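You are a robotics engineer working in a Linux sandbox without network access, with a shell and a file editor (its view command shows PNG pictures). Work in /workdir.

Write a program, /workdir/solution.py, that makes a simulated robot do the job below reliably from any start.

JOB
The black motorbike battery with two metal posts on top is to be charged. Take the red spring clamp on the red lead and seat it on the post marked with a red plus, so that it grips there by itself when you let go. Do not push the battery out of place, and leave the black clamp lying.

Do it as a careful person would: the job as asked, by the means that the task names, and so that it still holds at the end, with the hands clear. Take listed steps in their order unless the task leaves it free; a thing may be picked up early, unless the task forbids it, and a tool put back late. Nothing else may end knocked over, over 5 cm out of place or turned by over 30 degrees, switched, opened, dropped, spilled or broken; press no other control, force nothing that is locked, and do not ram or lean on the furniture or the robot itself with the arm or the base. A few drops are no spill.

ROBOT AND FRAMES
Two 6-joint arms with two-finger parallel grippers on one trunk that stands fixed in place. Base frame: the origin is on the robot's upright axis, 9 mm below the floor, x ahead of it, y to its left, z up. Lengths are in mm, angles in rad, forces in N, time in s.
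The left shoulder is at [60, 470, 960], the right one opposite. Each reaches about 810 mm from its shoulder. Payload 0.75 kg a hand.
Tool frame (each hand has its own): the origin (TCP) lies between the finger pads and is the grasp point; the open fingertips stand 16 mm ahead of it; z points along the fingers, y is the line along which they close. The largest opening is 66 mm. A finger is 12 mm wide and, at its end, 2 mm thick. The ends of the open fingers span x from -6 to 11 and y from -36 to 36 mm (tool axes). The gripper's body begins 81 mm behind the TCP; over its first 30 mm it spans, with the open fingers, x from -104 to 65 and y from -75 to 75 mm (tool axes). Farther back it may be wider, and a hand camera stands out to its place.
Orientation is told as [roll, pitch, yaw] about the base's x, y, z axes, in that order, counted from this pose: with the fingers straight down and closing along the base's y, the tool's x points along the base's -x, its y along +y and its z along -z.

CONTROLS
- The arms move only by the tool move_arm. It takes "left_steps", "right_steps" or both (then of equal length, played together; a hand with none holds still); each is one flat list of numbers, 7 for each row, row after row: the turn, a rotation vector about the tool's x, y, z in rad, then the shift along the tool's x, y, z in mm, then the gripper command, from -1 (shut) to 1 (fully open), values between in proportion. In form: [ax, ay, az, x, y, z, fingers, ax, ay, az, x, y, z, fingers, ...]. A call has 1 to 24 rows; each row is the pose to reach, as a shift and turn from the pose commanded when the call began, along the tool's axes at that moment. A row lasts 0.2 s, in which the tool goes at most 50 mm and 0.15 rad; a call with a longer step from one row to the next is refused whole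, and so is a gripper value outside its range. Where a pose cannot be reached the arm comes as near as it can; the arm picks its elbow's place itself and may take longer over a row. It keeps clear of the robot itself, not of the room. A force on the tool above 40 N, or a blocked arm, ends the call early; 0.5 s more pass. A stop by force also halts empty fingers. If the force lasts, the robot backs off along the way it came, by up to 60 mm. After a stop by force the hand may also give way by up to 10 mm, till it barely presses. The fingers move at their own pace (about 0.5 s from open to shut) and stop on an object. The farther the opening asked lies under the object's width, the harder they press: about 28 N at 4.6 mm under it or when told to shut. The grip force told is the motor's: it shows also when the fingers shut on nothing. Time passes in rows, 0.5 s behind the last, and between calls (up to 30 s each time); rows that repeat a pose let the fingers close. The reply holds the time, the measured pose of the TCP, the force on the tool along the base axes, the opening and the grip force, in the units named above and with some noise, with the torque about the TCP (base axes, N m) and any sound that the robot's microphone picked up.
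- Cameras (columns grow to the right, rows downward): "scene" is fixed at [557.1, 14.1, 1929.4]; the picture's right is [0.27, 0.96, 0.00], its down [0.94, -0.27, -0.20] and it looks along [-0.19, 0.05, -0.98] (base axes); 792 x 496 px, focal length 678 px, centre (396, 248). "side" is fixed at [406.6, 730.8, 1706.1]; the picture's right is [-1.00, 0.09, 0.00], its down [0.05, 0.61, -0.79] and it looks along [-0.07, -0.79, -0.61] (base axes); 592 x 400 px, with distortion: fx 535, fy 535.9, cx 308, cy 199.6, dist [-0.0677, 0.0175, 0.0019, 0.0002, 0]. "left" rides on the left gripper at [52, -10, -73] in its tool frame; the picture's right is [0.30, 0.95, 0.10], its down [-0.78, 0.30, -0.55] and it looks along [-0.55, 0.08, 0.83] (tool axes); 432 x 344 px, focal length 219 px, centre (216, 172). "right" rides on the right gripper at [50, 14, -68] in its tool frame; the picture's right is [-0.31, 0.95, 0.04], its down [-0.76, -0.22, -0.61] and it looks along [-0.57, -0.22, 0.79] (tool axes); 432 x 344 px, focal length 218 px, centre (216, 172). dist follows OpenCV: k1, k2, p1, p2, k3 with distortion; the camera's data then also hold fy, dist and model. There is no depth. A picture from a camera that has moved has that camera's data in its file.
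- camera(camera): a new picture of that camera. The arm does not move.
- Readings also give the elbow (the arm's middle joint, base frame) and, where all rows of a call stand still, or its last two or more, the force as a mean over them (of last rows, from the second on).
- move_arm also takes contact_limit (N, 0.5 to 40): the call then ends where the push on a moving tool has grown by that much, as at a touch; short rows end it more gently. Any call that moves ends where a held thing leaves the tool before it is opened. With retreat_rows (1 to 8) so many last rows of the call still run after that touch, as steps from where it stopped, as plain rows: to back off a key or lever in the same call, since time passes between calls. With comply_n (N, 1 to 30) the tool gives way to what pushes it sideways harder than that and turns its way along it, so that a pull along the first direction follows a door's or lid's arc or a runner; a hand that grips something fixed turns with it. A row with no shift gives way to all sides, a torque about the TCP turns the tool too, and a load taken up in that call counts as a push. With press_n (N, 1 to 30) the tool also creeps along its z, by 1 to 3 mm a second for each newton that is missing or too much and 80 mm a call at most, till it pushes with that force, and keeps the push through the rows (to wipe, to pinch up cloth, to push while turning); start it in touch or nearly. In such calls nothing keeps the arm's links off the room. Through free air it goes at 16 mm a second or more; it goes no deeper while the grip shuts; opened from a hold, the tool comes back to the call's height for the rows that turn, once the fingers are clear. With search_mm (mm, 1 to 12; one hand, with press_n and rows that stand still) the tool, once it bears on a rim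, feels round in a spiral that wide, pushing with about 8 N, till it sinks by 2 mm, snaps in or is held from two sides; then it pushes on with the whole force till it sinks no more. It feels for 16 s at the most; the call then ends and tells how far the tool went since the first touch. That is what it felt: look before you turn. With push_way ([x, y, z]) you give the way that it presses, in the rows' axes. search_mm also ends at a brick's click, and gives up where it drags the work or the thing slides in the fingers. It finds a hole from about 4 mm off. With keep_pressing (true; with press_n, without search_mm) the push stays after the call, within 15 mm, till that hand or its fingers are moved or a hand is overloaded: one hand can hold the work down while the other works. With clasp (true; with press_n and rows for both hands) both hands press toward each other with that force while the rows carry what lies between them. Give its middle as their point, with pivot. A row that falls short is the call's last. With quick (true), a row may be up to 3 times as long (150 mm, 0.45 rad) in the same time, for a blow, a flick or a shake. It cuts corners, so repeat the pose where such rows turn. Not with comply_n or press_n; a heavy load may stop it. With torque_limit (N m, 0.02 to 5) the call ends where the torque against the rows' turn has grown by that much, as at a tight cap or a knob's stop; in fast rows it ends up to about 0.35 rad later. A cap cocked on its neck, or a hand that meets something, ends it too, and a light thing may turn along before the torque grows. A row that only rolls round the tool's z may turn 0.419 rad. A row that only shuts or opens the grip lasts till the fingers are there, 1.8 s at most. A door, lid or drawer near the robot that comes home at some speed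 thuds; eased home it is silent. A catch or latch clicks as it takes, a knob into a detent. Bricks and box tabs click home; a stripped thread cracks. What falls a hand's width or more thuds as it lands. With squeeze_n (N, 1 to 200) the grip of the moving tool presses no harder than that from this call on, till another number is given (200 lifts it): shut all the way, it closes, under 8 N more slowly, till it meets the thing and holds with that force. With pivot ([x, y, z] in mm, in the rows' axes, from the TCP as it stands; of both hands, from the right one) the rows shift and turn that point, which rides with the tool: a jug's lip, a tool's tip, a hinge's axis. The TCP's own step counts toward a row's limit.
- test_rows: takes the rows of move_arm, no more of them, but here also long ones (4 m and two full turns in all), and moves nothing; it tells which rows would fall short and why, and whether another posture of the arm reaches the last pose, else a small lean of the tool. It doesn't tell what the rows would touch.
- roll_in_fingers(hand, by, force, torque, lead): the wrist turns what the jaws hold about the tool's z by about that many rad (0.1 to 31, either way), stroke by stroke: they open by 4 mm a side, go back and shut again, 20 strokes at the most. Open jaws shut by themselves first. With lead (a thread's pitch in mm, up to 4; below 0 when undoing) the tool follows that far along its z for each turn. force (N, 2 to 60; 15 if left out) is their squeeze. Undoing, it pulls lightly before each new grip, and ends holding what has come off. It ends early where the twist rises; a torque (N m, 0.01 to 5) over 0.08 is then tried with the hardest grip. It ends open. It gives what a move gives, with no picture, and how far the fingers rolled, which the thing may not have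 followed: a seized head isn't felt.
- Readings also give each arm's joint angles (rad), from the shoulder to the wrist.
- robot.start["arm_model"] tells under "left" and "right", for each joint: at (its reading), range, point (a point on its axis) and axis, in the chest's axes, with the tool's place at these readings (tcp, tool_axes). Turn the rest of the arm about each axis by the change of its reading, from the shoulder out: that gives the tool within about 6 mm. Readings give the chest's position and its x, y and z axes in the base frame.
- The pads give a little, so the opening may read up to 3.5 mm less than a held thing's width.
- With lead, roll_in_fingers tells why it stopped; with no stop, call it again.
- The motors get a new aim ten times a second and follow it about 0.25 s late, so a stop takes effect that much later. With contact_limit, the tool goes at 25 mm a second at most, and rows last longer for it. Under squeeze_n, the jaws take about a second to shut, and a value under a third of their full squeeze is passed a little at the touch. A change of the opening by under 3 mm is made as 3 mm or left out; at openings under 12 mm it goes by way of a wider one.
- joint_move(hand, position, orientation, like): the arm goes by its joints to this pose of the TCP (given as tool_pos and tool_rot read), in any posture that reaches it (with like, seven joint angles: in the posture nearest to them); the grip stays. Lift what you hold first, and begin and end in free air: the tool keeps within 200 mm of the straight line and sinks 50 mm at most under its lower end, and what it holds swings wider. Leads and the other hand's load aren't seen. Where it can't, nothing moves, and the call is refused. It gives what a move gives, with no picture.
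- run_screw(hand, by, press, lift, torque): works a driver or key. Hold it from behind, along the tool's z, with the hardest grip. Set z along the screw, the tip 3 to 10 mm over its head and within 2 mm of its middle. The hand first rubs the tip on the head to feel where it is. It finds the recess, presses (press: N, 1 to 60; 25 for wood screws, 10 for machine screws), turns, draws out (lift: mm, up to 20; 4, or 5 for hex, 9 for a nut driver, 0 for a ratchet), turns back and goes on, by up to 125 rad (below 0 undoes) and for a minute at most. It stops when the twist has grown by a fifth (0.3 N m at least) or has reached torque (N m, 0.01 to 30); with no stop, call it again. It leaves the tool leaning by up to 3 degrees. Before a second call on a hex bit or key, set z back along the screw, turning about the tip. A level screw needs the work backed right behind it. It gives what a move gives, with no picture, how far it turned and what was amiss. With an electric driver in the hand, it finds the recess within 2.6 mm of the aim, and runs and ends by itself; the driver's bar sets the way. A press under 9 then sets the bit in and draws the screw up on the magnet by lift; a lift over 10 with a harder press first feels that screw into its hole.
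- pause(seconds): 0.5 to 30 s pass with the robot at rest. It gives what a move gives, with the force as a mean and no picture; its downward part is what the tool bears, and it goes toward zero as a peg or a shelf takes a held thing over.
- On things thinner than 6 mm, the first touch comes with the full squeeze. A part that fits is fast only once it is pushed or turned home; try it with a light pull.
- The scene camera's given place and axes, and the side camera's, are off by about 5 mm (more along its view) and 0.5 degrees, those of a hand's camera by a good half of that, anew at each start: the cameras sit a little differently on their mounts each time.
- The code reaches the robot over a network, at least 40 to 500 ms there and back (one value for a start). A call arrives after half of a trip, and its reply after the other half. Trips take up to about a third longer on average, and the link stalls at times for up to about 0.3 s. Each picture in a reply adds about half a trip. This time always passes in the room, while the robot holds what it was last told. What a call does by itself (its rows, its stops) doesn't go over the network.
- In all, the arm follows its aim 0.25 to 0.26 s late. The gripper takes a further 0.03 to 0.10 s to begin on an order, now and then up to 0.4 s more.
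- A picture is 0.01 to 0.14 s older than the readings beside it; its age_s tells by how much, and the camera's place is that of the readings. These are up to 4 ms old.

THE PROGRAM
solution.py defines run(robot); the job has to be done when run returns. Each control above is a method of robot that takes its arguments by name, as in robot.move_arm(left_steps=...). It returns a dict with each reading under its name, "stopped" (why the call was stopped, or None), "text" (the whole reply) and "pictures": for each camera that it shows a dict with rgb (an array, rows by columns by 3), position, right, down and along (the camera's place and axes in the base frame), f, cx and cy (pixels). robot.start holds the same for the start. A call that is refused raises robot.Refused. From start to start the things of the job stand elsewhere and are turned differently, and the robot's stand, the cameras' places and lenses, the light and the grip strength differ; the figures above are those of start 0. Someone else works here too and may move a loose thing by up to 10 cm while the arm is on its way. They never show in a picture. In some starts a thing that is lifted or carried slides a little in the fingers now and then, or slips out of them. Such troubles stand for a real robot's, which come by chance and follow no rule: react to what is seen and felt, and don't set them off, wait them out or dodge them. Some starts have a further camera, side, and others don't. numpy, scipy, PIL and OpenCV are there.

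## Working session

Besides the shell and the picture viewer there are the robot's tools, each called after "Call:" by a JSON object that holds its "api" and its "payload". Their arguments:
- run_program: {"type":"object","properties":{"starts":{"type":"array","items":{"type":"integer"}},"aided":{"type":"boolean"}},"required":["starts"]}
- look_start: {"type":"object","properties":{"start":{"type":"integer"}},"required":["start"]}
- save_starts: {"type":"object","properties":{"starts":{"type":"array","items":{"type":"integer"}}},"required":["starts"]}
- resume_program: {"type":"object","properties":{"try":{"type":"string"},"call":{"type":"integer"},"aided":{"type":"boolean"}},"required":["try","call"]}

Start 0 reads:
clock: 0.0
left_tool_pos: [300.1, 470.5, 1162.2]
left_tool_rot: [-0.002, 0.007, -0.002]
left_force: [-0.6, -0.1, 0.6]
left_moment: [0.02, 0.08, -0.02]
left_finger_gap: 66.0
left_grip_force: 0.0
left_joint angles: [-0.003, -0.332, 0.0, 1.567, 0.002, 1.915, -0.005]
left_elbow: [18.0, 470.0, 1262.8]
right_tool_pos: [294.2, -198.1, 1165.4]
right_tool_rot: [-0.009, 0.007, 0.0]
right_force: [0.9, 0.1, 0.5]
right_moment: [0.04, -0.01, 0.01]
right_finger_gap: 66.0
right_grip_force: 0.0
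right_joint angles: [0.86, 0.075, 0.0, 1.117, 0.0, 1.96, 0.859]
right_elbow: [114.0, -408.2, 1255.0]
chest position: [-0.2, 0.1, 959.9]
chest axes: [[1.0, 0.0, 0.0], [0.0, 1.0, 0.0], [0.0, 0.0, 1.0]]
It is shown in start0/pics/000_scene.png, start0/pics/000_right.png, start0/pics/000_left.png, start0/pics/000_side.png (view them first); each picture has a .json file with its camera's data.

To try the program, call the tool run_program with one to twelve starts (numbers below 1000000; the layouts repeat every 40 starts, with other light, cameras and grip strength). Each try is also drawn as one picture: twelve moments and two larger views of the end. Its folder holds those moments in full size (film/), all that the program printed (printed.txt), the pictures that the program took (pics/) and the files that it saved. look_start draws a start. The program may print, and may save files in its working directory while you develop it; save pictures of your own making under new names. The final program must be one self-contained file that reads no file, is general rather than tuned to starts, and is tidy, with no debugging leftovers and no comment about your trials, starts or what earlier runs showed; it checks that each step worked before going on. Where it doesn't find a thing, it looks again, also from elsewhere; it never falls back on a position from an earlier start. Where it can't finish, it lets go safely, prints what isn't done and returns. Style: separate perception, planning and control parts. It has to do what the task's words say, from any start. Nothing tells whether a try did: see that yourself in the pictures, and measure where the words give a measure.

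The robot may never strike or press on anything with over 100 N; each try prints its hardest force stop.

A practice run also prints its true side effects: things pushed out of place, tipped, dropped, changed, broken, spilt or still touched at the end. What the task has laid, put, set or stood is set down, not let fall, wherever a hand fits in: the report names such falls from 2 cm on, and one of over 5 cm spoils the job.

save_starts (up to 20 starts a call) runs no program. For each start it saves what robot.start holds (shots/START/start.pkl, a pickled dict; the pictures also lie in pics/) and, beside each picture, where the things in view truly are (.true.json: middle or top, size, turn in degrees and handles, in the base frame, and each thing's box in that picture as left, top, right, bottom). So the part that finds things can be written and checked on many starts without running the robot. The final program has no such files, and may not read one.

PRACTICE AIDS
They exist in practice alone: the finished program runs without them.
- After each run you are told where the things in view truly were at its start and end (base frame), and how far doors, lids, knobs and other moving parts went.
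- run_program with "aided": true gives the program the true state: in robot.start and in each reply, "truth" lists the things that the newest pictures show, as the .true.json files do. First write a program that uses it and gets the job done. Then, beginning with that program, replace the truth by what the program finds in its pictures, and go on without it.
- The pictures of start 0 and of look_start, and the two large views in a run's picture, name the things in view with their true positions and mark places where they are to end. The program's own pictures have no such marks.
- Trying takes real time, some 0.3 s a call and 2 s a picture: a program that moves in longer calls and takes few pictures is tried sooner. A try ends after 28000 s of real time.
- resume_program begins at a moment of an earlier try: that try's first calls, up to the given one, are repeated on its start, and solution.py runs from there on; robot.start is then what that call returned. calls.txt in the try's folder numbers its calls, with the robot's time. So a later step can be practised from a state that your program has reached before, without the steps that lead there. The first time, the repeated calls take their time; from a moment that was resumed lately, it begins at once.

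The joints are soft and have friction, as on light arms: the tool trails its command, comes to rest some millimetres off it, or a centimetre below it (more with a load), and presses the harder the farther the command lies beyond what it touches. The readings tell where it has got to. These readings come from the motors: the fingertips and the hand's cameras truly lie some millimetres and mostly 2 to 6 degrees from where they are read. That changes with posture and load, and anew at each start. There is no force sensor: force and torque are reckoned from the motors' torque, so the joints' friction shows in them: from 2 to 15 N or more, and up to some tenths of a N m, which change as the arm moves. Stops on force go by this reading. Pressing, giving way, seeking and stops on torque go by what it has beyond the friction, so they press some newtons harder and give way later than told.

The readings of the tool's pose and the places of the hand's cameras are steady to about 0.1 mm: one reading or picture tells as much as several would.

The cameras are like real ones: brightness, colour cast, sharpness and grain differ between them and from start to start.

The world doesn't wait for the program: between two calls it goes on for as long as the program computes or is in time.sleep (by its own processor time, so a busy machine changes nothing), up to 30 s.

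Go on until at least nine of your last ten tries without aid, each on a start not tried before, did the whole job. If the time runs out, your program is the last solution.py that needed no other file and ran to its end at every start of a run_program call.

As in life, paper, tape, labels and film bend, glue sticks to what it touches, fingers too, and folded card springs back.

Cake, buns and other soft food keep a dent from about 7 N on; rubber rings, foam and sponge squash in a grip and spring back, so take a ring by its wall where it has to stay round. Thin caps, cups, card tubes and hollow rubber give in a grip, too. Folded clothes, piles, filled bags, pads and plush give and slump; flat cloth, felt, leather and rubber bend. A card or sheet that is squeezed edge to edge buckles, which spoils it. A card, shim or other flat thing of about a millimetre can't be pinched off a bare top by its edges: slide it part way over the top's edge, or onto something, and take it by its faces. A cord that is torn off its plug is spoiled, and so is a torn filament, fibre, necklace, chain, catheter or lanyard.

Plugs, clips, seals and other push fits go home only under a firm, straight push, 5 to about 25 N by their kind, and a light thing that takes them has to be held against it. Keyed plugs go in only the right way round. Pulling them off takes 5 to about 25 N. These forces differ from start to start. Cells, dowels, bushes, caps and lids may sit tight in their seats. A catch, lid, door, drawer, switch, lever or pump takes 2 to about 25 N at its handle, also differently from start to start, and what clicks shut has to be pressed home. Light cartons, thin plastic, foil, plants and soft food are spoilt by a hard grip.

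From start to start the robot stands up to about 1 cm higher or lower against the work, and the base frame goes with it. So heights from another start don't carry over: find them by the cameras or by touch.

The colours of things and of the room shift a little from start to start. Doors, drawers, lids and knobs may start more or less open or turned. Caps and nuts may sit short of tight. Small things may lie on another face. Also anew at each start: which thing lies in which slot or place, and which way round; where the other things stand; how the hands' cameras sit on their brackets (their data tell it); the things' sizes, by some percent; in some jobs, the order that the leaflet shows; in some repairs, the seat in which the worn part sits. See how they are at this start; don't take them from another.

```bash
cd /workdir; ls -laR . | head -50; cat start0/pics/*.json; nproc; free -g; python3 -V
```

```text
.:
total 16
drwxr-xr-x  4 agent agent 4096 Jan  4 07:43 .
drwxr-xr-x 22 root  root  4096 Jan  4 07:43 ..
drwxr-xr-x  2 agent agent 4096 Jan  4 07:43 pics
drwxr-xr-x  3 agent agent 4096 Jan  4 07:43 start0

./pics:
total 8
drwxr-xr-x 2 agent agent 4096 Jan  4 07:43 .
drwxr-xr-x 4 agent agent 4096 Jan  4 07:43 ..

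./start0:
total 12
drwxr-xr-x 3 agent agent 4096 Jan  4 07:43 .
drwxr-xr-x 4 agent agent 4096 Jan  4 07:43 ..
drwxr-xr-x 2 agent agent 4096 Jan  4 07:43 pics

./start0/pics:
total 1476
drwxr-xr-x 2 agent agent   4096 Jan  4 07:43 .
drwxr-xr-x 3 agent agent   4096 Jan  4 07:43 ..
-rw-r--r-- 1 agent agent    196 Jan  1  1970 000_left.json
-rw-r--r-- 1 agent agent 246080 Jan  1  1970 000_left.png
-rw-r--r-- 1 agent agent    197 Jan  1  1970 000_right.json
-rw-r--r-- 1 agent agent 229748 Jan  1  1970 000_right.png
-rw-r--r-- 1 agent agent    194 Jan  1  1970 000_scene.json
-rw-r--r-- 1 agent agent 641617 Jan  1  1970 000_scene.png
-rw-r--r-- 1 agent agent    271 Jan  1  1970 000_side.json
-rw-r--r-- 1 agent agent 358411 Jan  1  1970 000_side.png
{"position": [248.5, 462.3, 1236.5], "right": [-0.2957, 0.9496, -0.104], "down": [0.7829, 0.3033, 0.5433], "along": [0.5475, 0.0793, -0.8331], "f": 218.8, "cx": 216.0, "cy": 172.0, "age_s": 0.115}{"position": [244.0, -183.4, 1233.9], "right": [0.3109, 0.9491, -0.051], "down": [0.7645, -0.2178, 0.6067], "along": [0.5647, -0.2276, -0.7933], "f": 217.6, "cx": 216.0, "cy": 172.0, "age_s": 0.09}{"position": [557.1, 14.1, 1929.4], "right": [0.2715, 0.9624, 0.0], "down": [0.9434, -0.2662, -0.1977], "along": [-0.1903, 0.0537, -0.9803], "f": 677.8, "cx": 396.0, "cy": 248.0, "age_s": 0.104}{"position": [406.6, 730.8, 1706.1], "right": [-0.996, 0.0891, 0.0], "down": [0.0546, 0.6102, -0.7904], "along": [-0.0705, -0.7872, -0.6126], "f": 535.0, "cx": 308.0, "cy": 199.6, "fy": 535.9, "dist": [-0.0677, 0.0175, 0.0019, 0.0002, 0], "model": "radial", "age_s": 0.1}2
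               total        used        free      shared  buff/cache   available
Mem:               3           0           3           0           0           3
Swap:              0           0           0
Python 3.13.15
```

View /workdir/start0/pics/000_scene.png

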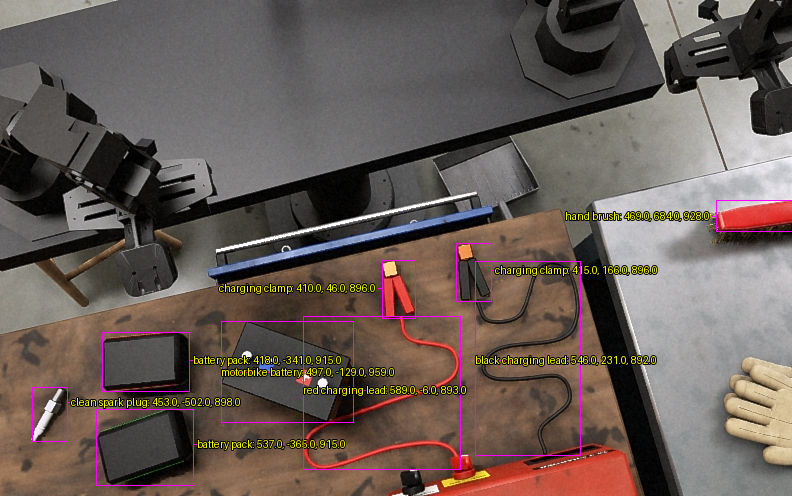

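View /workdir/start0/pics/000_right.png

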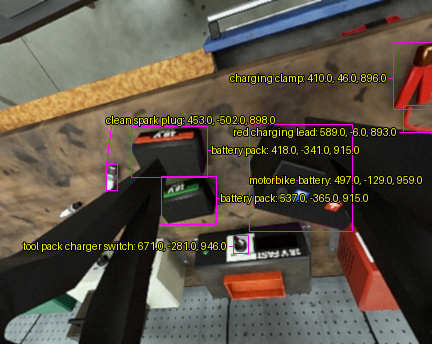

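View /workdir/start0/pics/000_left.png

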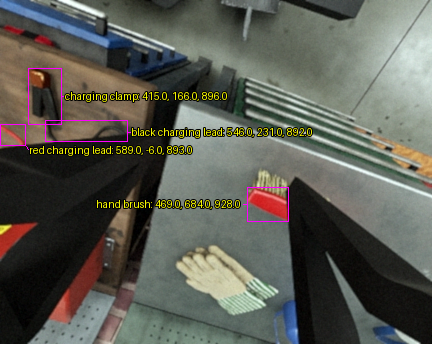

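View /workdir/start0/pics/000_side.png

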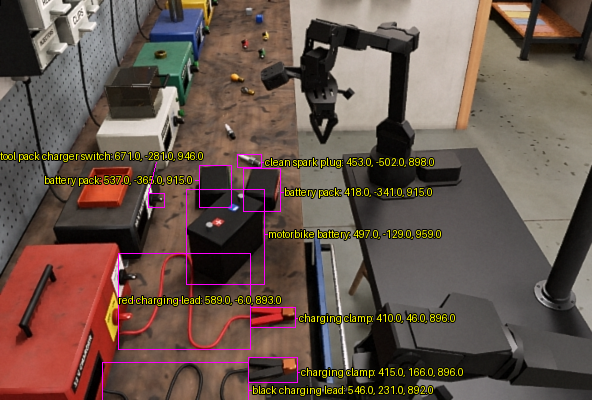

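Call:
{"api": "save_starts", "payload": {"starts": [0,1,2,3,4,5,6,7,8,9,10,11,12,13,14,15,16,17,18,19]}}

```text
shots/0: start.pkl, pics/000_scene.true.json, pics/000_right.true.json, pics/000_left.true.json, pics/000_side.true.json
shots/1: start.pkl, pics/000_scene.true.json, pics/000_right.true.json, pics/000_left.true.json, pics/000_side.true.json
shots/2: start.pkl, pics/000_scene.true.json, pics/000_right.true.json, pics/000_left.true.json, pics/000_side.true.json
shots/3: start.pkl, pics/000_scene.true.json, pics/000_right.true.json, pics/000_left.true.json, pics/000_side.true.json
shots/4: start.pkl, pics/000_scene.true.json, pics/000_right.true.json, pics/000_left.true.json, pics/000_side.true.json
shots/5: start.pkl, pics/000_scene.true.json, pics/000_right.true.json, pics/000_left.true.json, pics/000_side.true.json
shots/6: start.pkl, pics/000_scene.true.json, pics/000_right.true.json, pics/000_left.true.json, pics/000_side.true.json
shots/7: start.pkl, pics/000_scene.true.json, pics/000_right.true.json, pics/000_left.true.json, pics/000_side.true.json
shots/8: start.pkl, pics/000_scene.true.json, pics/000_right.true.json, pics/000_left.true.json, pics/000_side.true.json
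shots/9: start.pkl, pics/000_scene.true.json, pics/000_right.true.json, pics/000_left.true.json, pics/000_side.true.json
shots/10: start.pkl, pics/000_scene.true.json, pics/000_right.true.json, pics/000_left.true.json, pics/000_side.true.json
shots/11: start.pkl, pics/000_scene.true.json, pics/000_right.true.json, pics/000_left.true.json, pics/000_side.true.json
shots/12: start.pkl, pics/000_scene.true.json, pics/000_right.true.json, pics/000_left.true.json, pics/000_side.true.json
shots/13: start.pkl, pics/000_scene.true.json, pics/000_right.true.json, pics/000_left.true.json, pics/000_side.true.json
shots/14: start.pkl, pics/000_scene.true.json, pics/000_right.true.json, pics/000_left.true.json, pics/000_side.true.json
shots/15: start.pkl, pics/000_scene.true.json, pics/000_right.true.json, pics/000_left.true.json, pics/000_side.true.json
shots/16: start.pkl, pics/000_scene.true.json, pics/000_right.true.json, pics/000_left.true.json, pics/000_side.true.json
shots/17: start.pkl, pics/000_scene.true.json, pics/000_right.true.json, pics/000_left.true.json, pics/000_side.true.json
shots/18: start.pkl, pics/000_scene.true.json, pics/000_right.true.json, pics/000_left.true.json, pics/000_side.true.json
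shots/19: start.pkl, pics/000_scene.true.json, pics/000_right.true.json, pics/000_left.true.json, pics/000_side.true.json
```

```bash
cd /workdir; ls shots/0 shots/0/pics shots/1/pics; cat shots/0/pics/000_scene.true.json; echo; python3 -c "
import pickle
d=pickle.load(open('shots/0/start.pkl','rb'))
for k,v in d.items():
    if k=='pictures':
        for c,p in v.items(): print(c,{kk:(vv if kk!='rgb' else vv.shape) for kk,vv in p.items()})
    else: print(k,repr(v))
"; pip list 2>/dev/null
```

```text
shots/0:
pics
start.pkl

shots/0/pics:
000_left.json
000_left.png
000_left.true.json
000_right.json
000_right.png
000_right.true.json
000_scene.json
000_scene.png
000_scene.true.json
000_side.json
000_side.png
000_side.true.json

shots/1/pics:
000_left.json
000_left.png
000_left.true.json
000_right.json
000_right.png
000_right.true.json
000_scene.json
000_scene.png
000_scene.true.json
000_side.json
000_side.png
000_side.true.json
{"time_s": 0.0, "things": [{"name": "charging clamp", "centre": [410.0, 46.0, 896.0], "size": [48.0, 18.0, 86.0], "yaw": -93.0, "tilt": 94, "foot_top_z": [884.0, 909.0], "box": [382, 260, 415, 318]}, {"name": "motorbike battery", "centre": [497.0, -129.0, 959.0], "size": [150.0, 87.0, 136.0], "yaw": 55.0, "tilt": 3, "foot_top_z": [889.0, 1029.0], "box": [221, 321, 353, 422]}, {"name": "battery pack", "centre": [418.0, -341.0, 915.0], "size": [115.0, 76.0, 52.0], "yaw": -100.0, "tilt": 0, "foot_top_z": [889.0, 941.0], "box": [102, 332, 189, 391]}, {"name": "hand brush", "centre": [469.0, 684.0, 928.0], "size": [284.0, 36.0, 78.0], "yaw": -98.0, "tilt": 0, "foot_top_z": [889.0, 967.0], "handles": [[480.0, 768.0, 952.0]], "box": [716, 200, 792, 231]}, {"name": "battery pack", "centre": [537.0, -365.0, 915.0], "size": [115.0, 76.0, 52.0], "yaw": -87.0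, "tilt": 0, "foot_top_z": [889.0, 941.0], "box": [96, 409, 193, 485]}, {"name": "charging clamp", "centre": [415.0, 166.0, 896.0], "size": [48.0, 18.0, 86.0], "yaw": -93.0, "tilt": 94, "foot_top_z": [884.0, 909.0], "box": [456, 243, 491, 301]}, {"name": "clean spark plug", "centre": [453.0, -502.0, 898.0], "size": [21.0, 18.0, 82.0], "yaw": 48.0, "tilt": 90, "foot_top_z": [884.0, 912.0], "box": [32, 387, 67, 441]}, {"name": "black charging lead", "centre": [546.0, 231.0, 892.0], "corners": [[459.0, 164.0, 893.0], [705.0, 193.0, 905.0], [705.0, 193.0, 905.0], [445.0, 312.0, 892.0]], "top_z": 905.0, "box": [475, 261, 580, 455]}, {"name": "tool pack charger switch", "centre": [671.0, -281.0, 946.0], "handles": [[663.0, -280.0, 946.0]], "moves": "turns", "axis": [1.0, -0.05, 0.0], "pivot": [685.0, -281.0, 946.0], "now": 0.0, "shut_open": [0.0, 90.0]}, {"name": "red charging lead", "centre": [589.0, -6.0, 893.0], "corners": [[454.0, 44.0, 893.0], [623.0, -143.0, 893.0], [699.0, 73.0, 905.0], [525.0, 107.0, 892.0]], "top_z": 905.0, "box": [303, 316, 460, 469]}]}
stopped None
text 'clock: 0.0\nleft_tool_pos: [300.1, 470.5, 1162.2]\nleft_tool_rot: [-0.002, 0.007, -0.002]\nleft_force: [-0.6, -0.1, 0.6]\nleft_moment: [0.02, 0.08, -0.02]\nleft_finger_gap: 66.0\nleft_grip_force: 0.0\nleft_joint angles: [-0.003, -0.332, 0.0, 1.567, 0.002, 1.915, -0.005]\nleft_elbow: [18.0, 470.0, 1262.8]\nright_tool_pos: [294.2, -198.1, 1165.4]\nright_tool_rot: [-0.009, 0.007, 0.0]\nright_force: [0.9, 0.1, 0.5]\nright_moment: [0.04, -0.01, 0.01]\nright_finger_gap: 66.0\nright_grip_force: 0.0\nright_joint angles: [0.86, 0.075, 0.0, 1.117, 0.0, 1.96, 0.859]\nright_elbow: [114.0, -408.2, 1255.0]\nchest position: [-0.2, 0.1, 959.9]\nchest axes: [[1.0, 0.0, 0.0], [0.0, 1.0, 0.0], [0.0, 0.0, 1.0]]'
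clock 0.0
left_tool_pos [300.1, 470.5, 1162.2]
left_tool_rot [-0.002, 0.007, -0.002]
left_force [-0.6, -0.1, 0.6]
left_moment [0.02, 0.08, -0.02]
left_finger_gap 66.0
left_grip_force 0.0
left_joint angles [-0.003, -0.332, 0.0, 1.567, 0.002, 1.915, -0.005]
left_elbow [18.0, 470.0, 1262.8]
right_tool_pos [294.2, -198.1, 1165.4]
right_tool_rot [-0.009, 0.007, 0.0]
right_force [0.9, 0.1, 0.5]
right_moment [0.04, -0.01, 0.01]
right_finger_gap 66.0
right_grip_force 0.0
right_joint angles [0.86, 0.075, 0.0, 1.117, 0.0, 1.96, 0.859]
right_elbow [114.0, -408.2, 1255.0]
chest position [-0.2, 0.1, 959.9]
chest axes [[1.0, 0.0, 0.0], [0.0, 1.0, 0.0], [0.0, 0.0, 1.0]]
scene {'position': array([ 557.1,   14.1, 1929.4]), 'right': array([0.2715, 0.9624, 0.    ]), 'down': array([ 0.9434, -0.2662, -0.1977]), 'along': array([-0.1903,  0.0537, -0.9803]), 'f': 677.8, 'cx': 396.0, 'cy': 248.0, 'age_s': 0.104, 'rgb': (496, 792, 3)}
right {'position': array([ 244. , -183.4, 1233.9]), 'right': array([ 0.3109,  0.9491, -0.051 ]), 'down': array([ 0.7645, -0.2178,  0.6067]), 'along': array([ 0.5647, -0.2276, -0.7933]), 'f': 217.6, 'cx': 216.0, 'cy': 172.0, 'age_s': 0.09, 'rgb': (344, 432, 3)}
left {'position': array([ 248.5,  462.3, 1236.5]), 'right': array([-0.2957,  0.9496, -0.104 ]), 'down': array([0.7829, 0.3033, 0.5433]), 'along': array([ 0.5475,  0.0793, -0.8331]), 'f': 218.8, 'cx': 216.0, 'cy': 172.0, 'age_s': 0.115, 'rgb': (344, 432, 3)}
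side {'position': array([ 406.6,  730.8, 1706.1]), 'right': array([-0.996 ,  0.0891,  0.    ]), 'down': array([ 0.0546,  0.6102, -0.7904]), 'along': array([-0.0705, -0.7872, -0.6126]), 'f': 535.0, 'cx': 308.0, 'cy': 199.6, 'fy': 535.9, 'dist': array([-0.0677,  0.0175,  0.0019,  0.0002,  0.    ]), 'model': 'radial', 'age_s': 0.1, 'rgb': (400, 592, 3)}
arm_model {'left': {'at': [-0.00279, -0.33214, 0.0, 1.56696, 0.00122, 1.91498, -0.00489], 'range': [[-3.05433, 3.05433], [-1.81514, 1.22173], [0.0, 0.0], [0.03491, 3.10669], [-3.05433, 3.05433], [-1.8326, 2.19911], [-3.05433, 3.05433]], 'point': [[60.0, 470.0, -48.0], [60.0, 470.0, 0.0], [60.0, 470.0, 0.0], [18.5, 469.9, 303.0], [207.3, 470.4, 369.0], [301.7, 470.7, 401.9], [300.8, 470.5, 297.2]], 'axis': [[0.0, 0.0, -1.0], [-0.0027, 1.0, 0.0], [0.0, 0.0, 0.0], [-0.0027, 1.0, 0.0], [-0.9441, -0.0026, -0.3297], [-0.0023, 1.0, -0.0011], [0.0083, 0.0011, 1.0]], 'slides': [False, False, False, False, False, False, False], 'tcp': [300.1, 470.4, 202.2], 'tool_axes': [[-1.0, 0.0018, 0.0075], [0.0018, 1.0, -0.0011], [-0.0075, -0.0011, -1.0]]}, 'right': {'at': [0.86027, 0.07592, 0.0, 1.11753, -0.0007, 1.95983, 0.85957], 'range': [[-3.05433, 3.05433], [-1.81514, 1.22173], [0.0, 0.0], [0.03491, 3.10669], [-3.05433, 3.05433], [-1.8326, 2.19911], [-3.05433, 3.05433]], 'point': [[60.0, -470.0, -48.1], [60.0, -470.0, 0.0], [60.0, -470.0, 0.0], [113.6, -407.8, 294.6], [234.8, -266.8, 368.3], [295.5, -196.4, 405.2], [294.7, -197.3, 300.4]], 'axis': [[0.0, 0.0, 1.0], [-0.758, 0.6523, 0.0], [0.0, 0.0, 0.0], [-0.758, 0.6523, 0.0], [0.6064, 0.7047, 0.3684], [-0.7578, 0.6524, -0.0006], [-0.0072, -0.0093, -0.9999]], 'slides': [False, False, False, False, False, False, False], 'tcp': [294.1, -198.2, 205.4], 'tool_axes': [[-1.0, 0.0004, 0.0064], [0.0003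, 1.0, -0.0093], [-0.0064, -0.0093, -0.9999]]}}
```

```bash
cd /workdir; cat > /tmp/sum.py <<'E'
import pickle,json,glob,numpy as np,sys
from PIL import Image
for s in range(20):
    d=pickle.load(open(f'shots/{s}/start.pkl','rb'))
    print(s,list(d['pictures']),d['left_tool_pos'],d['right_tool_pos'],d['chest position'], d['pictures']['scene']['position'],d['pictures']['scene']['along'],d['pictures']['scene']['f'],d['pictures']['scene']['rgb'].shape, d['pictures']['scene'].get('dist'))
    t=json.load(open(f'shots/{s}/pics/000_scene.true.json'))
    for th in t['things']:
        if th['name'] in('charging clamp','motorbike battery'): print('    ',th['name'],th['centre'],th['size'],th['yaw'],th['tilt'],th['foot_top_z'])
        if 'red charging' in th['name']: print('    ',th['name'],th['corners'])
for k in range(0,20,4):
    im=Image.new('RGB',(1600,1000))
    for i in range(4):
        d=pickle.load(open(f'shots/{k+i}/start.pkl','rb'))
        im.paste(Image.fromarray(d['pictures']['scene']['rgb']),((i%2)*800,(i//2)*500))
    im.save(f'/tmp/m{k}.png')
E
python3 /tmp/sum.py; python3 -c "import cv2,scipy,numpy;print(cv2.__version__,scipy.__version__,numpy.__version__)"; python3 -c "import matplotlib"; python3 -c "import torch"; python3 -c "import numba"; which gcc
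```

```text
0 ['scene', 'right', 'left', 'side'] [300.1, 470.5, 1162.2] [294.2, -198.1, 1165.4] [-0.2, 0.1, 959.9] [ 557.1   14.1 1929.4] [-0.1903  0.0537 -0.9803] 677.8 (496, 792, 3) None
     charging clamp [410.0, 46.0, 896.0] [48.0, 18.0, 86.0] -93.0 94 [884.0, 909.0]
     motorbike battery [497.0, -129.0, 959.0] [150.0, 87.0, 136.0] 55.0 3 [889.0, 1029.0]
     charging clamp [415.0, 166.0, 896.0] [48.0, 18.0, 86.0] -93.0 94 [884.0, 909.0]
     red charging lead [[454.0, 44.0, 893.0], [623.0, -143.0, 893.0], [699.0, 73.0, 905.0], [525.0, 107.0, 892.0]]
1 ['scene', 'right', 'left', 'side'] [299.9, 470.4, 1157.8] [348.6, -448.4, 1147.9] [0.0, 0.1, 959.9] [ 566.7 -148.8 2120.1] [-0.1542 -0.2571 -0.954 ] 681.4 (496, 792, 3) None
     charging clamp [524.0, -345.0, 879.0] [48.0, 18.0, 86.0] -128.0 94 [867.0, 891.0]
     motorbike battery [476.0, -595.0, 939.0] [150.0, 87.0, 136.0] -77.0 0 [871.0, 1007.0]
     red charging lead [[558.0, -372.0, 875.0], [549.0, -587.0, 874.0], [775.0, -491.0, 887.0], [658.0, -362.0, 874.0]]
     charging clamp [598.0, -251.0, 879.0] [48.0, 18.0, 86.0] -128.0 94 [867.0, 891.0]
2 ['scene', 'right', 'left', 'side'] [292.9, 201.3, 1163.5] [300.2, -470.0, 1156.8] [0.1, 0.0, 960.1] [ 3.022e+02 -1.000e+00  1.892e+03] [ 0.0578  0.0485 -0.9971] 681.4 (496, 792, 3) None
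     charging clamp [419.0, 142.0, 894.0] [48.0, 18.0, 86.0] -90.0 94 [882.0, 906.0]
     motorbike battery [487.0, 5.0, 954.0] [150.0, 87.0, 136.0] -174.0 0 [886.0, 1022.0]
     charging clamp [420.0, 262.0, 894.0] [48.0, 18.0, 86.0] -90.0 94 [882.0, 906.0]
     red charging lead [[463.0, 142.0, 890.0], [676.0, -43.0, 889.0], [707.0, 180.0, 902.0], [551.0, 197.0, 889.0]]
3 ['scene', 'right', 'left', 'side'] [274.4, 96.5, 1145.9] [257.6, -134.4, 1146.2] [-0.0, -0.0, 960.0] [ 368.9  103.9 1818.5] [-0.1038 -0.1669 -0.9805] 681.4 (496, 792, 3) None
     charging clamp [335.0, 133.0, 878.0] [48.0, 18.0, 86.0] -87.0 94 [866.0, 890.0]
     motorbike battery [475.0, -102.0, 938.0] [150.0, 87.0, 136.0] 159.0 0 [870.0, 1006.0]
     charging clamp [329.0, 253.0, 878.0] [48.0, 18.0, 86.0] -87.0 94 [866.0, 890.0]
     red charging lead [[379.0, 136.0, 874.0], [539.0, -36.0, 873.0], [621.0, 188.0, 886.0], [445.0, 205.0, 873.0]]
4 ['scene', 'right', 'left', 'side'] [255.1, 139.2, 1163.4] [266.1, -116.8, 1162.8] [0.1, 0.0, 960.0] [ 296.4  -60.6 1785.3] [ 0.0875  0.1091 -0.9902] 681.4 (496, 792, 3) None
     charging clamp [455.0, 112.0, 894.0] [48.0, 18.0, 86.0] -86.0 94 [882.0, 906.0]
     motorbike battery [454.0, -42.0, 954.0] [150.0, 87.0, 136.0] -164.0 0 [886.0, 1022.0]
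     charging clamp [447.0, 232.0, 894.0] [48.0, 18.0, 86.0] -86.0 94 [882.0, 906.0]
5 ['scene', 'right', 'left', 'side'] [292.2, 201.4, 1153.5] [300.1, -470.2, 1158.0] [-0.0, -0.1, 959.9] [  72.9 -174.1 1887.7] [ 0.3841  0.0551 -0.9216] 681.4 (496, 792, 3) None
     charging clamp [377.0, 196.0, 884.0] [48.0, 18.0, 86.0] -91.0 94 [872.0, 897.0]
     motorbike battery [480.0, 56.0, 948.0] [150.0, 87.0, 136.0] -18.0 2 [877.0, 1019.0]
     charging clamp [379.0, 316.0, 884.0] [48.0, 18.0, 86.0] -91.0 94 [872.0, 897.0]
     red charging lead [[421.0, 195.0, 881.0], [589.0, 11.0, 881.0], [666.0, 230.0, 893.0], [490.0, 260.0, 880.0]]
6 ['scene', 'right', 'left', 'side'] [281.8, 215.9, 1153.6] [276.1, -91.3, 1152.8] [0.0, -0.1, 959.9] [ 422.8  125.4 1777.7] [-0.1267 -0.1411 -0.9819] 681.4 (496, 792, 3) None
     charging clamp [440.0, 164.0, 884.0] [48.0, 18.0, 86.0] -88.0 94 [872.0, 897.0]
     motorbike battery [450.0, 26.0, 945.0] [150.0, 87.0, 136.0] 115.0 0 [877.0, 1013.0]
     charging clamp [436.0, 284.0, 884.0] [48.0, 18.0, 86.0] -88.0 94 [872.0, 897.0]
     red charging lead [[484.0, 165.0, 881.0], [615.0, 3.0, 880.0], [727.0, 213.0, 893.0], [539.0, 251.0, 880.0]]
7 ['scene', 'right', 'left', 'side'] [266.7, 116.6, 1165.9] [276.7, -87.4, 1165.3] [-0.0, 0.3, 959.9] [ 335.7  110.4 1799.7] [-0.141  -0.1468 -0.9791] 681.4 (496, 792, 3) None
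     charging clamp [345.0, 166.0, 897.0] [48.0, 18.0, 86.0] -93.0 94 [885.0, 909.0]
     motorbike battery [376.0, -63.0, 957.0] [150.0, 87.0, 136.0] -2.0 0 [889.0, 1025.0]
     charging clamp [350.0, 286.0, 897.0] [48.0, 18.0, 86.0] -93.0 94 [885.0, 909.0]
     red charging lead [[388.0, 164.0, 893.0], [514.0, -13.0, 892.0], [634.0, 192.0, 905.0], [453.0, 239.0, 892.0]]
8 ['scene', 'right', 'left', 'side'] [307.5, 177.3, 1154.7] [300.2, -470.9, 1157.2] [0.0, -0.0, 960.1] [ 111.6 -267.6 1879.4] [ 0.2577  0.2003 -0.9452] 650.0 (496, 792, 3) None
     charging clamp [344.0, 152.0, 885.0] [48.0, 18.0, 86.0] -84.0 94 [873.0, 898.0]
     motorbike battery [425.0, 15.0, 946.0] [150.0, 87.0, 136.0] 96.0 0 [878.0, 1014.0]
     charging clamp [331.0, 272.0, 885.0] [48.0, 18.0, 86.0] -84.0 94 [873.0, 898.0]
     red charging lead [[388.0, 157.0, 882.0], [551.0, 0.0, 881.0], [626.0, 225.0, 894.0], [446.0, 238.0, 881.0]]
9 ['scene', 'right', 'left', 'side'] [271.3, 228.6, 1155.6] [300.4, -470.3, 1157.6] [0.1, 0.1, 960.2] [ 552.5 -227.8 1922.7] [-0.1854  0.3323 -0.9248] 681.4 (496, 792, 3) None
     charging clamp [381.0, 222.0, 886.0] [48.0, 18.0, 86.0] -90.0 94 [874.0, 898.0]
     motorbike battery [518.0, 60.0, 950.0] [150.0, 87.0, 136.0] 34.0 3 [878.0, 1021.0]
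     charging clamp [380.0, 342.0, 886.0] [48.0, 18.0, 86.0] -90.0 94 [874.0, 898.0]
     red charging lead [[424.0, 222.0, 882.0], [597.0, 39.0, 882.0], [668.0, 262.0, 894.0], [492.0, 288.0, 881.0]]
10 ['scene', 'right', 'left', 'side'] [262.0, 125.7, 1164.8] [272.9, -99.7, 1164.4] [-0.0, -0.0, 960.0] [ 226.1  -64.4 1787.2] [ 0.2617  0.0462 -0.9641] 681.4 (496, 792, 3) None
     charging clamp [509.0, 105.0, 896.0] [48.0, 18.0, 86.0] -90.0 94 [884.0, 908.0]
     motorbike battery [498.0, -66.0, 956.0] [150.0, 87.0, 136.0] -87.0 0 [888.0, 1024.0]
     charging clamp [510.0, 225.0, 896.0] [48.0, 18.0, 86.0] -90.0 94 [884.0, 908.0]
11 ['scene', 'right', 'left', 'side'] [299.8, 470.3, 1157.9] [255.9, -136.4, 1147.4] [-0.1, 0.1, 960.0] [ 377.2  380.1 1881. ] [-0.0294 -0.4622 -0.8863] 681.4 (496, 792, 3) None
     charging clamp [466.0, 96.0, 878.0] [48.0, 18.0, 86.0] -90.0 94 [866.0, 890.0]
     motorbike battery [457.0, -133.0, 939.0] [150.0, 87.0, 136.0] -125.0 0 [871.0, 1007.0]
     charging clamp [467.0, 216.0, 878.0] [48.0, 18.0, 86.0] -90.0 94 [866.0, 890.0]
12 ['scene', 'right', 'left', 'side'] [299.9, 470.5, 1157.4] [303.4, -184.0, 1155.1] [-0.1, -0.0, 960.2] [ 582.3  206.8 1906.5] [-0.379  -0.1242 -0.917 ] 681.4 (496, 792, 3) None
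     charging clamp [350.0, 73.0, 886.0] [48.0, 18.0, 86.0] -91.0 94 [874.0, 898.0]
     motorbike battery [450.0, -139.0, 947.0] [150.0, 87.0, 136.0] 118.0 0 [879.0, 1015.0]
     charging clamp [352.0, 193.0, 886.0] [48.0, 18.0, 86.0] -91.0 94 [874.0, 898.0]
     red charging lead [[394.0, 72.0, 882.0], [561.0, -111.0, 882.0], [639.0, 108.0, 895.0], [463.0, 137.0, 882.0]]
13 ['scene', 'right', 'left', 'side'] [275.6, 92.2, 1153.8] [262.1, -124.3, 1153.7] [0.0, -0.0, 960.0] [ 471.3 -202.6 1753.7] [-0.21    0.2217 -0.9522] 617.2 (496, 792, 3) None
     charging clamp [357.0, 34.0, 885.0] [48.0, 18.0, 86.0] -91.0 94 [873.0, 897.0]
     motorbike battery [442.0, -81.0, 948.0] [150.0, 87.0, 136.0] 158.0 2 [877.0, 1018.0]
     charging clamp [358.0, 154.0, 885.0] [48.0, 18.0, 86.0] -91.0 94 [873.0, 897.0]
     red charging lead [[401.0, 34.0, 881.0], [586.0, -146.0, 880.0], [645.0, 71.0, 894.0], [471.0, 95.0, 880.0]]
14 ['scene', 'right', 'left', 'side'] [262.7, 124.0, 1159.3] [276.3, -90.2, 1157.5] [-0.0, 0.1, 959.8] [ 588.1  310.1 2069.8] [-0.2258 -0.3232 -0.919 ] 681.4 (496, 792, 3) None
     charging clamp [361.0, 168.0, 890.0] [48.0, 18.0, 86.0] -84.0 94 [878.0, 902.0]
     motorbike battery [407.0, -71.0, 950.0] [150.0, 87.0, 136.0] 163.0 0 [882.0, 1018.0]
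     charging clamp [349.0, 287.0, 890.0] [48.0, 18.0, 86.0] -84.0 94 [878.0, 902.0]
     red charging lead [[405.0, 173.0, 886.0], [644.0, 9.0, 885.0], [643.0, 238.0, 899.0], [405.0, 173.0, 886.0]]
15 ['scene', 'right', 'left', 'side'] [280.7, 217.3, 1148.4] [277.2, -88.2, 1146.6] [-0.2, -0.1, 959.9] [ 529.5   84.8 1764.2] [-0.2455 -0.0153 -0.9693] 681.4 (496, 792, 3) None
     charging clamp [406.0, 188.0, 879.0] [48.0, 18.0, 86.0] -94.0 94 [867.0, 891.0]
     motorbike battery [483.0, 25.0, 941.0] [150.0, 87.0, 136.0] -17.0 2 [871.0, 1012.0]
     charging clamp [414.0, 308.0, 879.0] [48.0, 18.0, 86.0] -94.0 94 [867.0, 891.0]
     red charging lead [[450.0, 185.0, 875.0], [614.0, -4.0, 875.0], [696.0, 210.0, 887.0], [522.0, 247.0, 874.0]]
16 ['scene', 'right', 'left', 'side'] [301.3, 187.8, 1161.7] [277.6, -87.2, 1160.7] [0.1, 0.1, 960.1] [ 229.9  -76.5 1783.9] [ 0.1253  0.2292 -0.9653] 681.4 (496, 792, 3) None
     charging clamp [356.0, 177.0, 893.0] [48.0, 18.0, 86.0] -84.0 94 [881.0, 905.0]
     motorbike battery [470.0, 38.0, 953.0] [150.0, 87.0, 136.0] 87.0 0 [885.0, 1021.0]
     charging clamp [344.0, 296.0, 893.0] [48.0, 18.0, 86.0] -84.0 94 [881.0, 905.0]
     red charging lead [[400.0, 181.0, 889.0], [629.0, 24.0, 888.0], [639.0, 246.0, 901.0], [479.0, 256.0, 888.0]]
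17 ['scene', 'right', 'left', 'side'] [309.6, 173.4, 1147.0] [264.6, -119.5, 1147.5] [0.0, 0.2, 959.9] [  40.8   35.5 1726. ] [ 0.3755 -0.0156 -0.9267] 638.3 (496, 792, 3) None
     charging clamp [344.0, 96.0, 879.0] [48.0, 18.0, 86.0] -91.0 94 [867.0, 891.0]
     motorbike battery [396.0, -13.0, 939.0] [150.0, 87.0, 136.0] -9.0 0 [871.0, 1007.0]
     charging clamp [345.0, 216.0, 879.0] [48.0, 18.0, 86.0] -91.0 94 [867.0, 891.0]
     red charging lead [[387.0, 95.0, 875.0], [522.0, -81.0, 874.0], [632.0, 132.0, 887.0], [450.0, 171.0, 874.0]]
18 ['scene', 'right', 'left', 'side'] [272.0, 102.2, 1165.4] [258.2, -132.2, 1165.3] [-0.0, -0.0, 960.0] [ 665.5  276.  2078.9] [-0.2372 -0.2807 -0.93  ] 681.4 (496, 792, 3) None
     charging clamp [498.0, 112.0, 897.0] [48.0, 18.0, 86.0] -90.0 94 [885.0, 909.0]
     motorbike battery [521.0, -50.0, 958.0] [150.0, 87.0, 136.0] -66.0 0 [890.0, 1026.0]
     charging clamp [499.0, 232.0, 897.0] [48.0, 18.0, 86.0] -90.0 94 [885.0, 909.0]
19 ['scene', 'right', 'left', 'side'] [299.8, 469.4, 1157.5] [340.4, -431.1, 1159.0] [0.0, 0.1, 960.0] [ 672.   -31.  2112.7] [-0.2479 -0.0707 -0.9662] 532.1 (496, 792, 3) None
     charging clamp [630.0, -325.0, 890.0] [48.0, 18.0, 86.0] -134.0 94 [878.0, 902.0]
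     motorbike battery [592.0, -558.0, 953.0] [150.0, 87.0, 136.0] -68.0 4 [882.0, 1023.0]
4.12.0 1.16.1 2.3.5Traceback (most recent call last):
  File "<string>", line 1, in <module>
    import matplotlib
ModuleNotFoundError: No module named 'matplotlib'
Traceback (most recent call last):
  File "<string>", line 1, in <module>
    import torch
ModuleNotFoundError: No module named 'torch'
Traceback (most recent call last):
  File "<string>", line 1, in <module>
    import numba
ModuleNotFoundError: No module named 'numba'
which: no gcc in (/usr/local/sbin:/usr/local/bin:/usr/sbin:/usr/bin:/sbin:/bin)
```

View /tmp/m0.png

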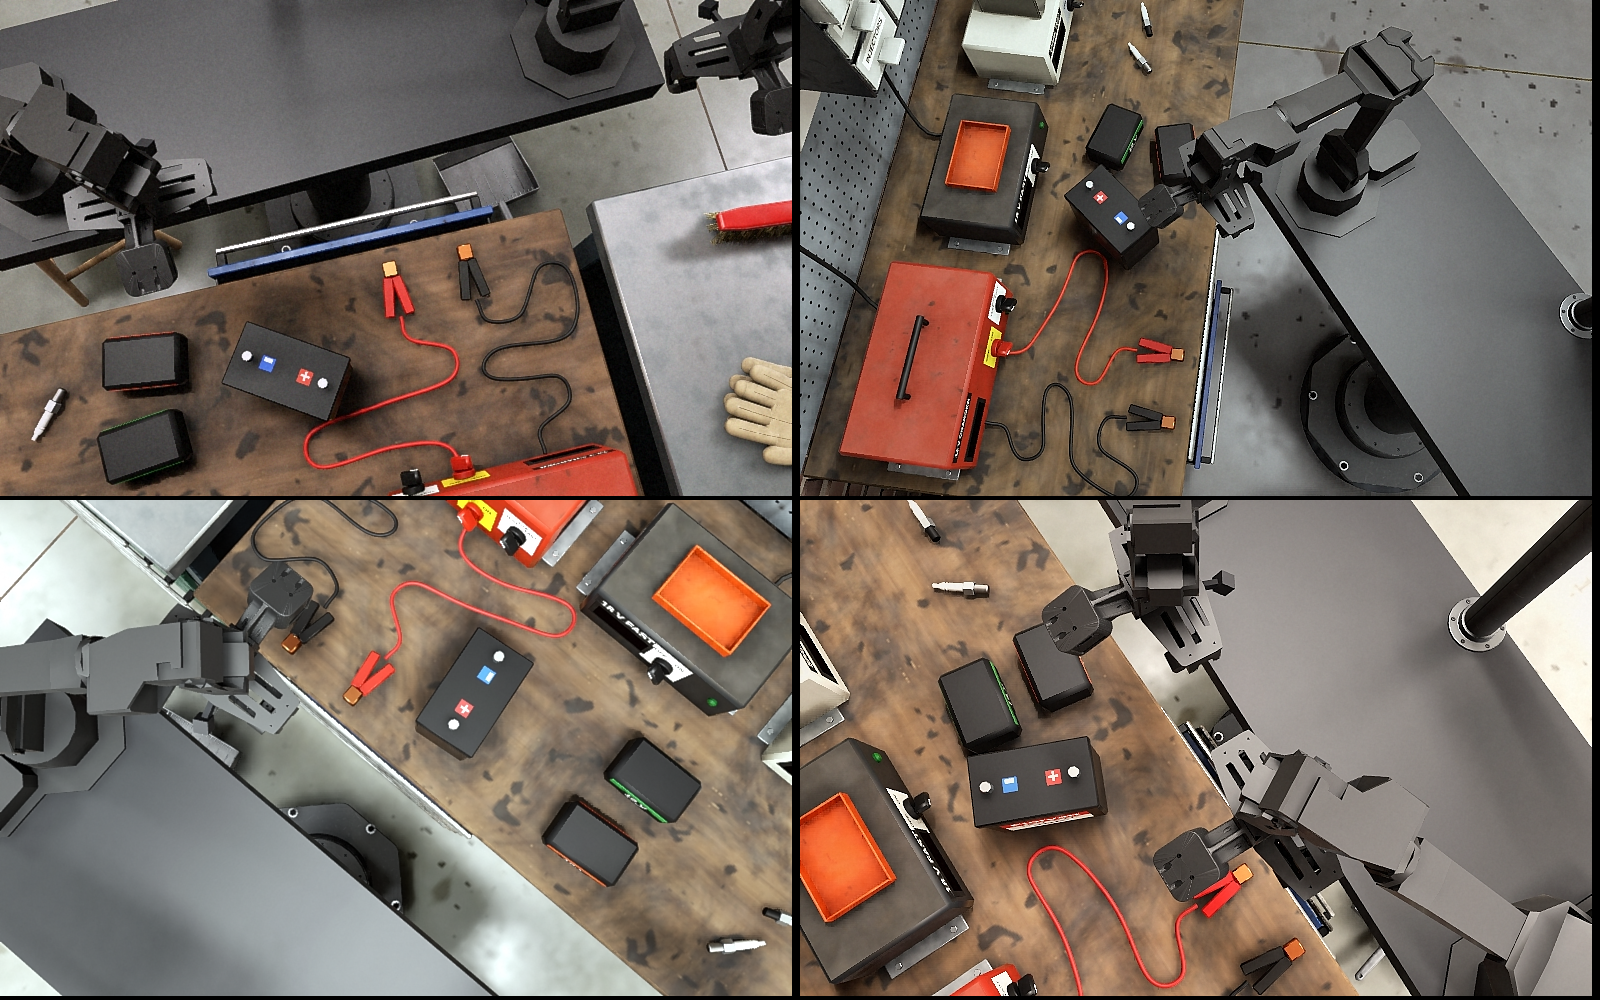

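View /tmp/m4.png

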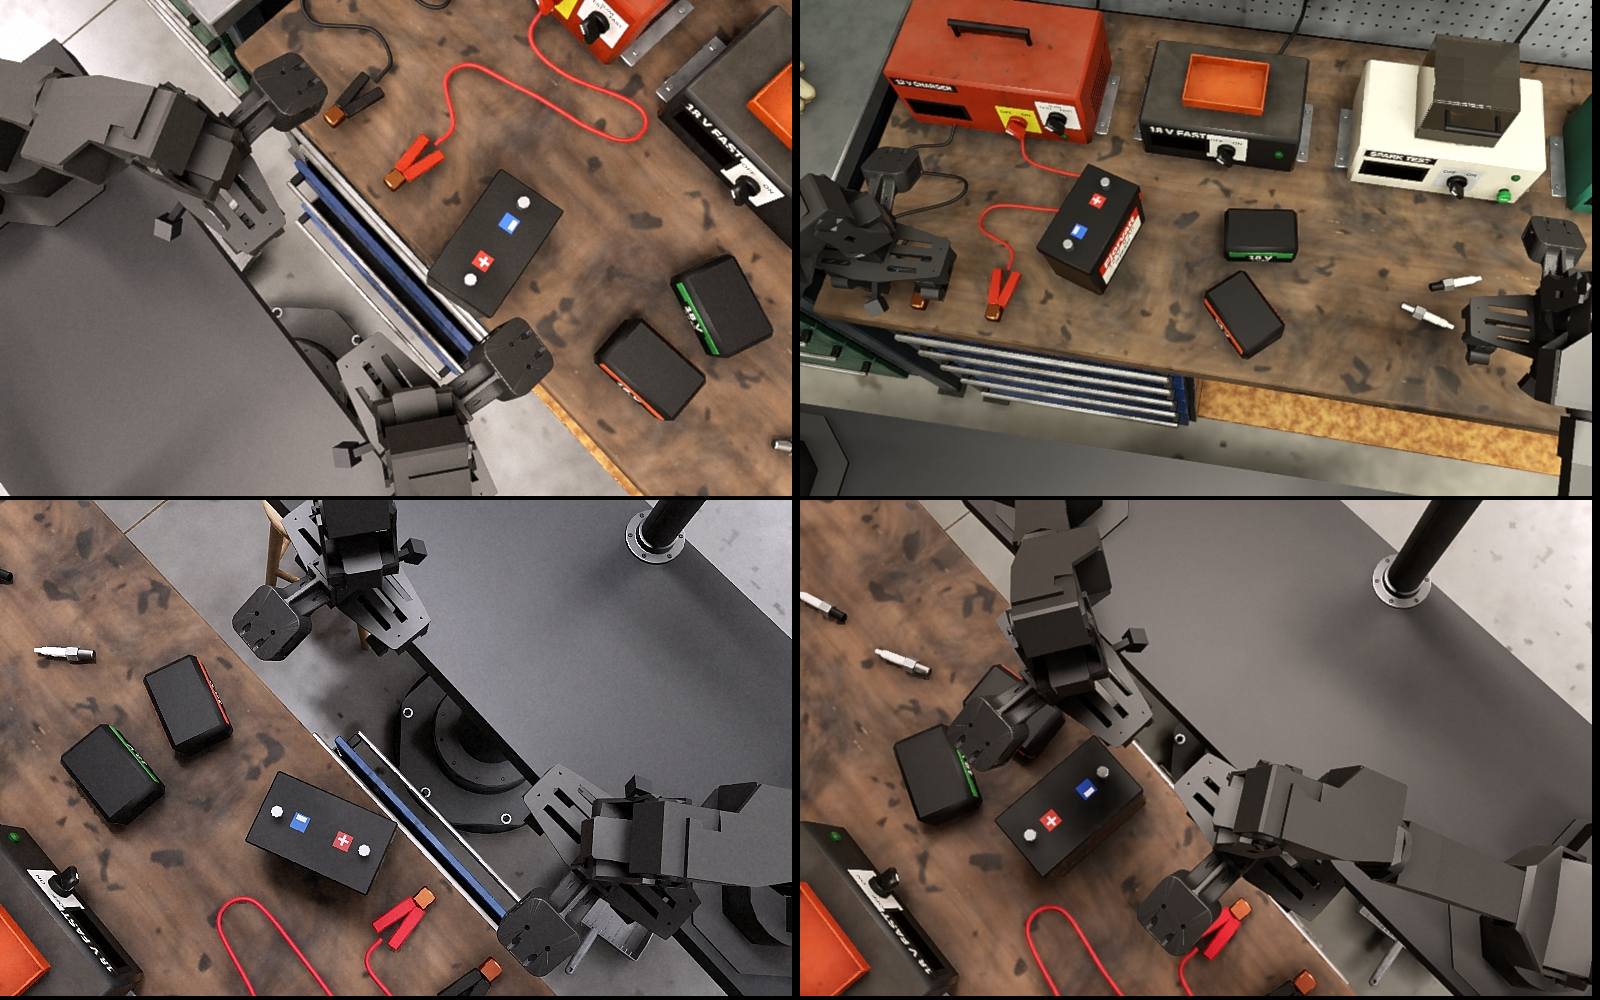

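View /tmp/m16.png

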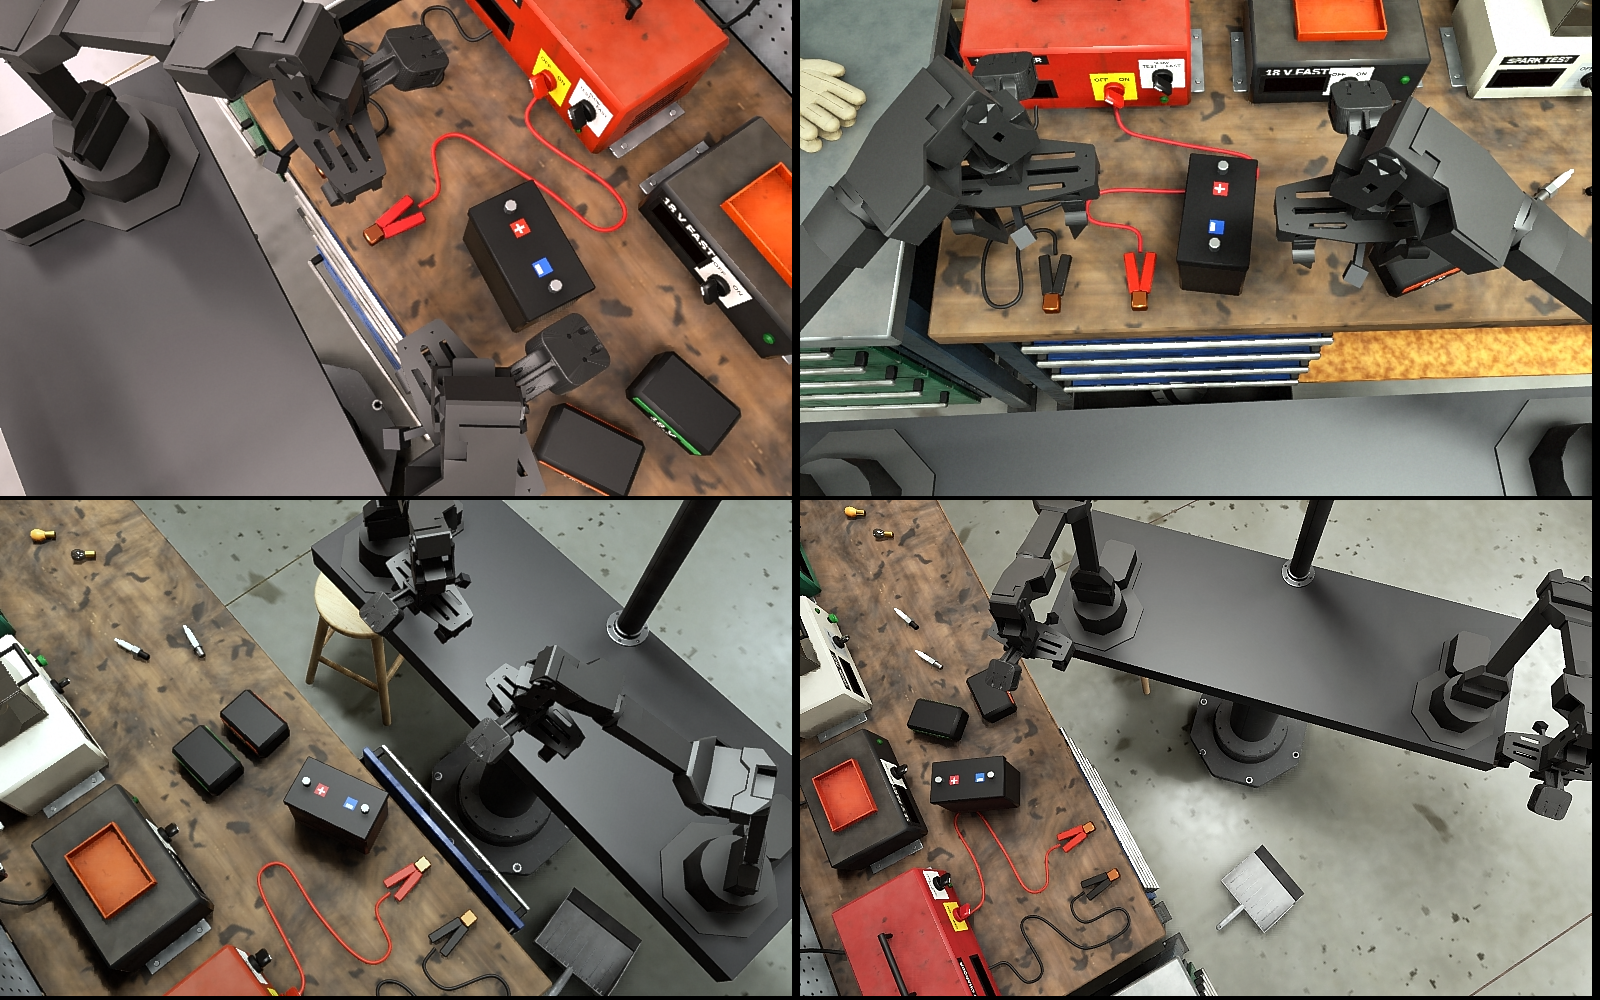

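```bash
cd /workdir; cat > /tmp/crop.py <<'E'
import pickle,json,numpy as np
from PIL import Image
im=Image.new('RGB',(1600,1200));k=0
for s in [0,2,5,6,7,9]:
    d=pickle.load(open(f'shots/{s}/start.pkl','rb'))
    for c in ['scene','side','left']:
        t=json.load(open(f'shots/{s}/pics/000_{c}.true.json'))
        cl=[th for th in t['things'] if th['name']=='charging clamp']
        if not cl: continue
        th=min(cl,key=lambda t:t['centre'][1])
        b=th['box'];cx,cy=(b[0]+b[2])/2,(b[1]+b[3])/2
        r=max(b[2]-b[0],b[3]-b[1])*0.65
        if k<12: im.paste(Image.fromarray(d['pictures'][c]['rgb']).crop((int(cx-r),int(cy-r),int(cx+r),int(cy+r))).resize((400,400),Image.BICUBIC),((k%4)*400,(k//4)*400))
        k+=1
im.save('/tmp/c.png')
E
python3 /tmp/crop.py
```

```text
Traceback (most recent call last):
  File "/tmp/crop.py", line 11, in <module>
    b=th['box'];cx,cy=(b[0]+b[2])/2,(b[1]+b[3])/2
      ~~^^^^^^^
KeyError: 'box'
```

View /tmp/c.png

```text
The path /tmp/c.png does not exist. Please provide a valid path.
```

```bash
cd /workdir; sed -i "s/if th\['name'\]=='charging clamp'\]/if th['name']=='charging clamp' and 'box' in th]/" /tmp/crop.py; python3 /tmp/crop.py
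```

```text
(no output)
```

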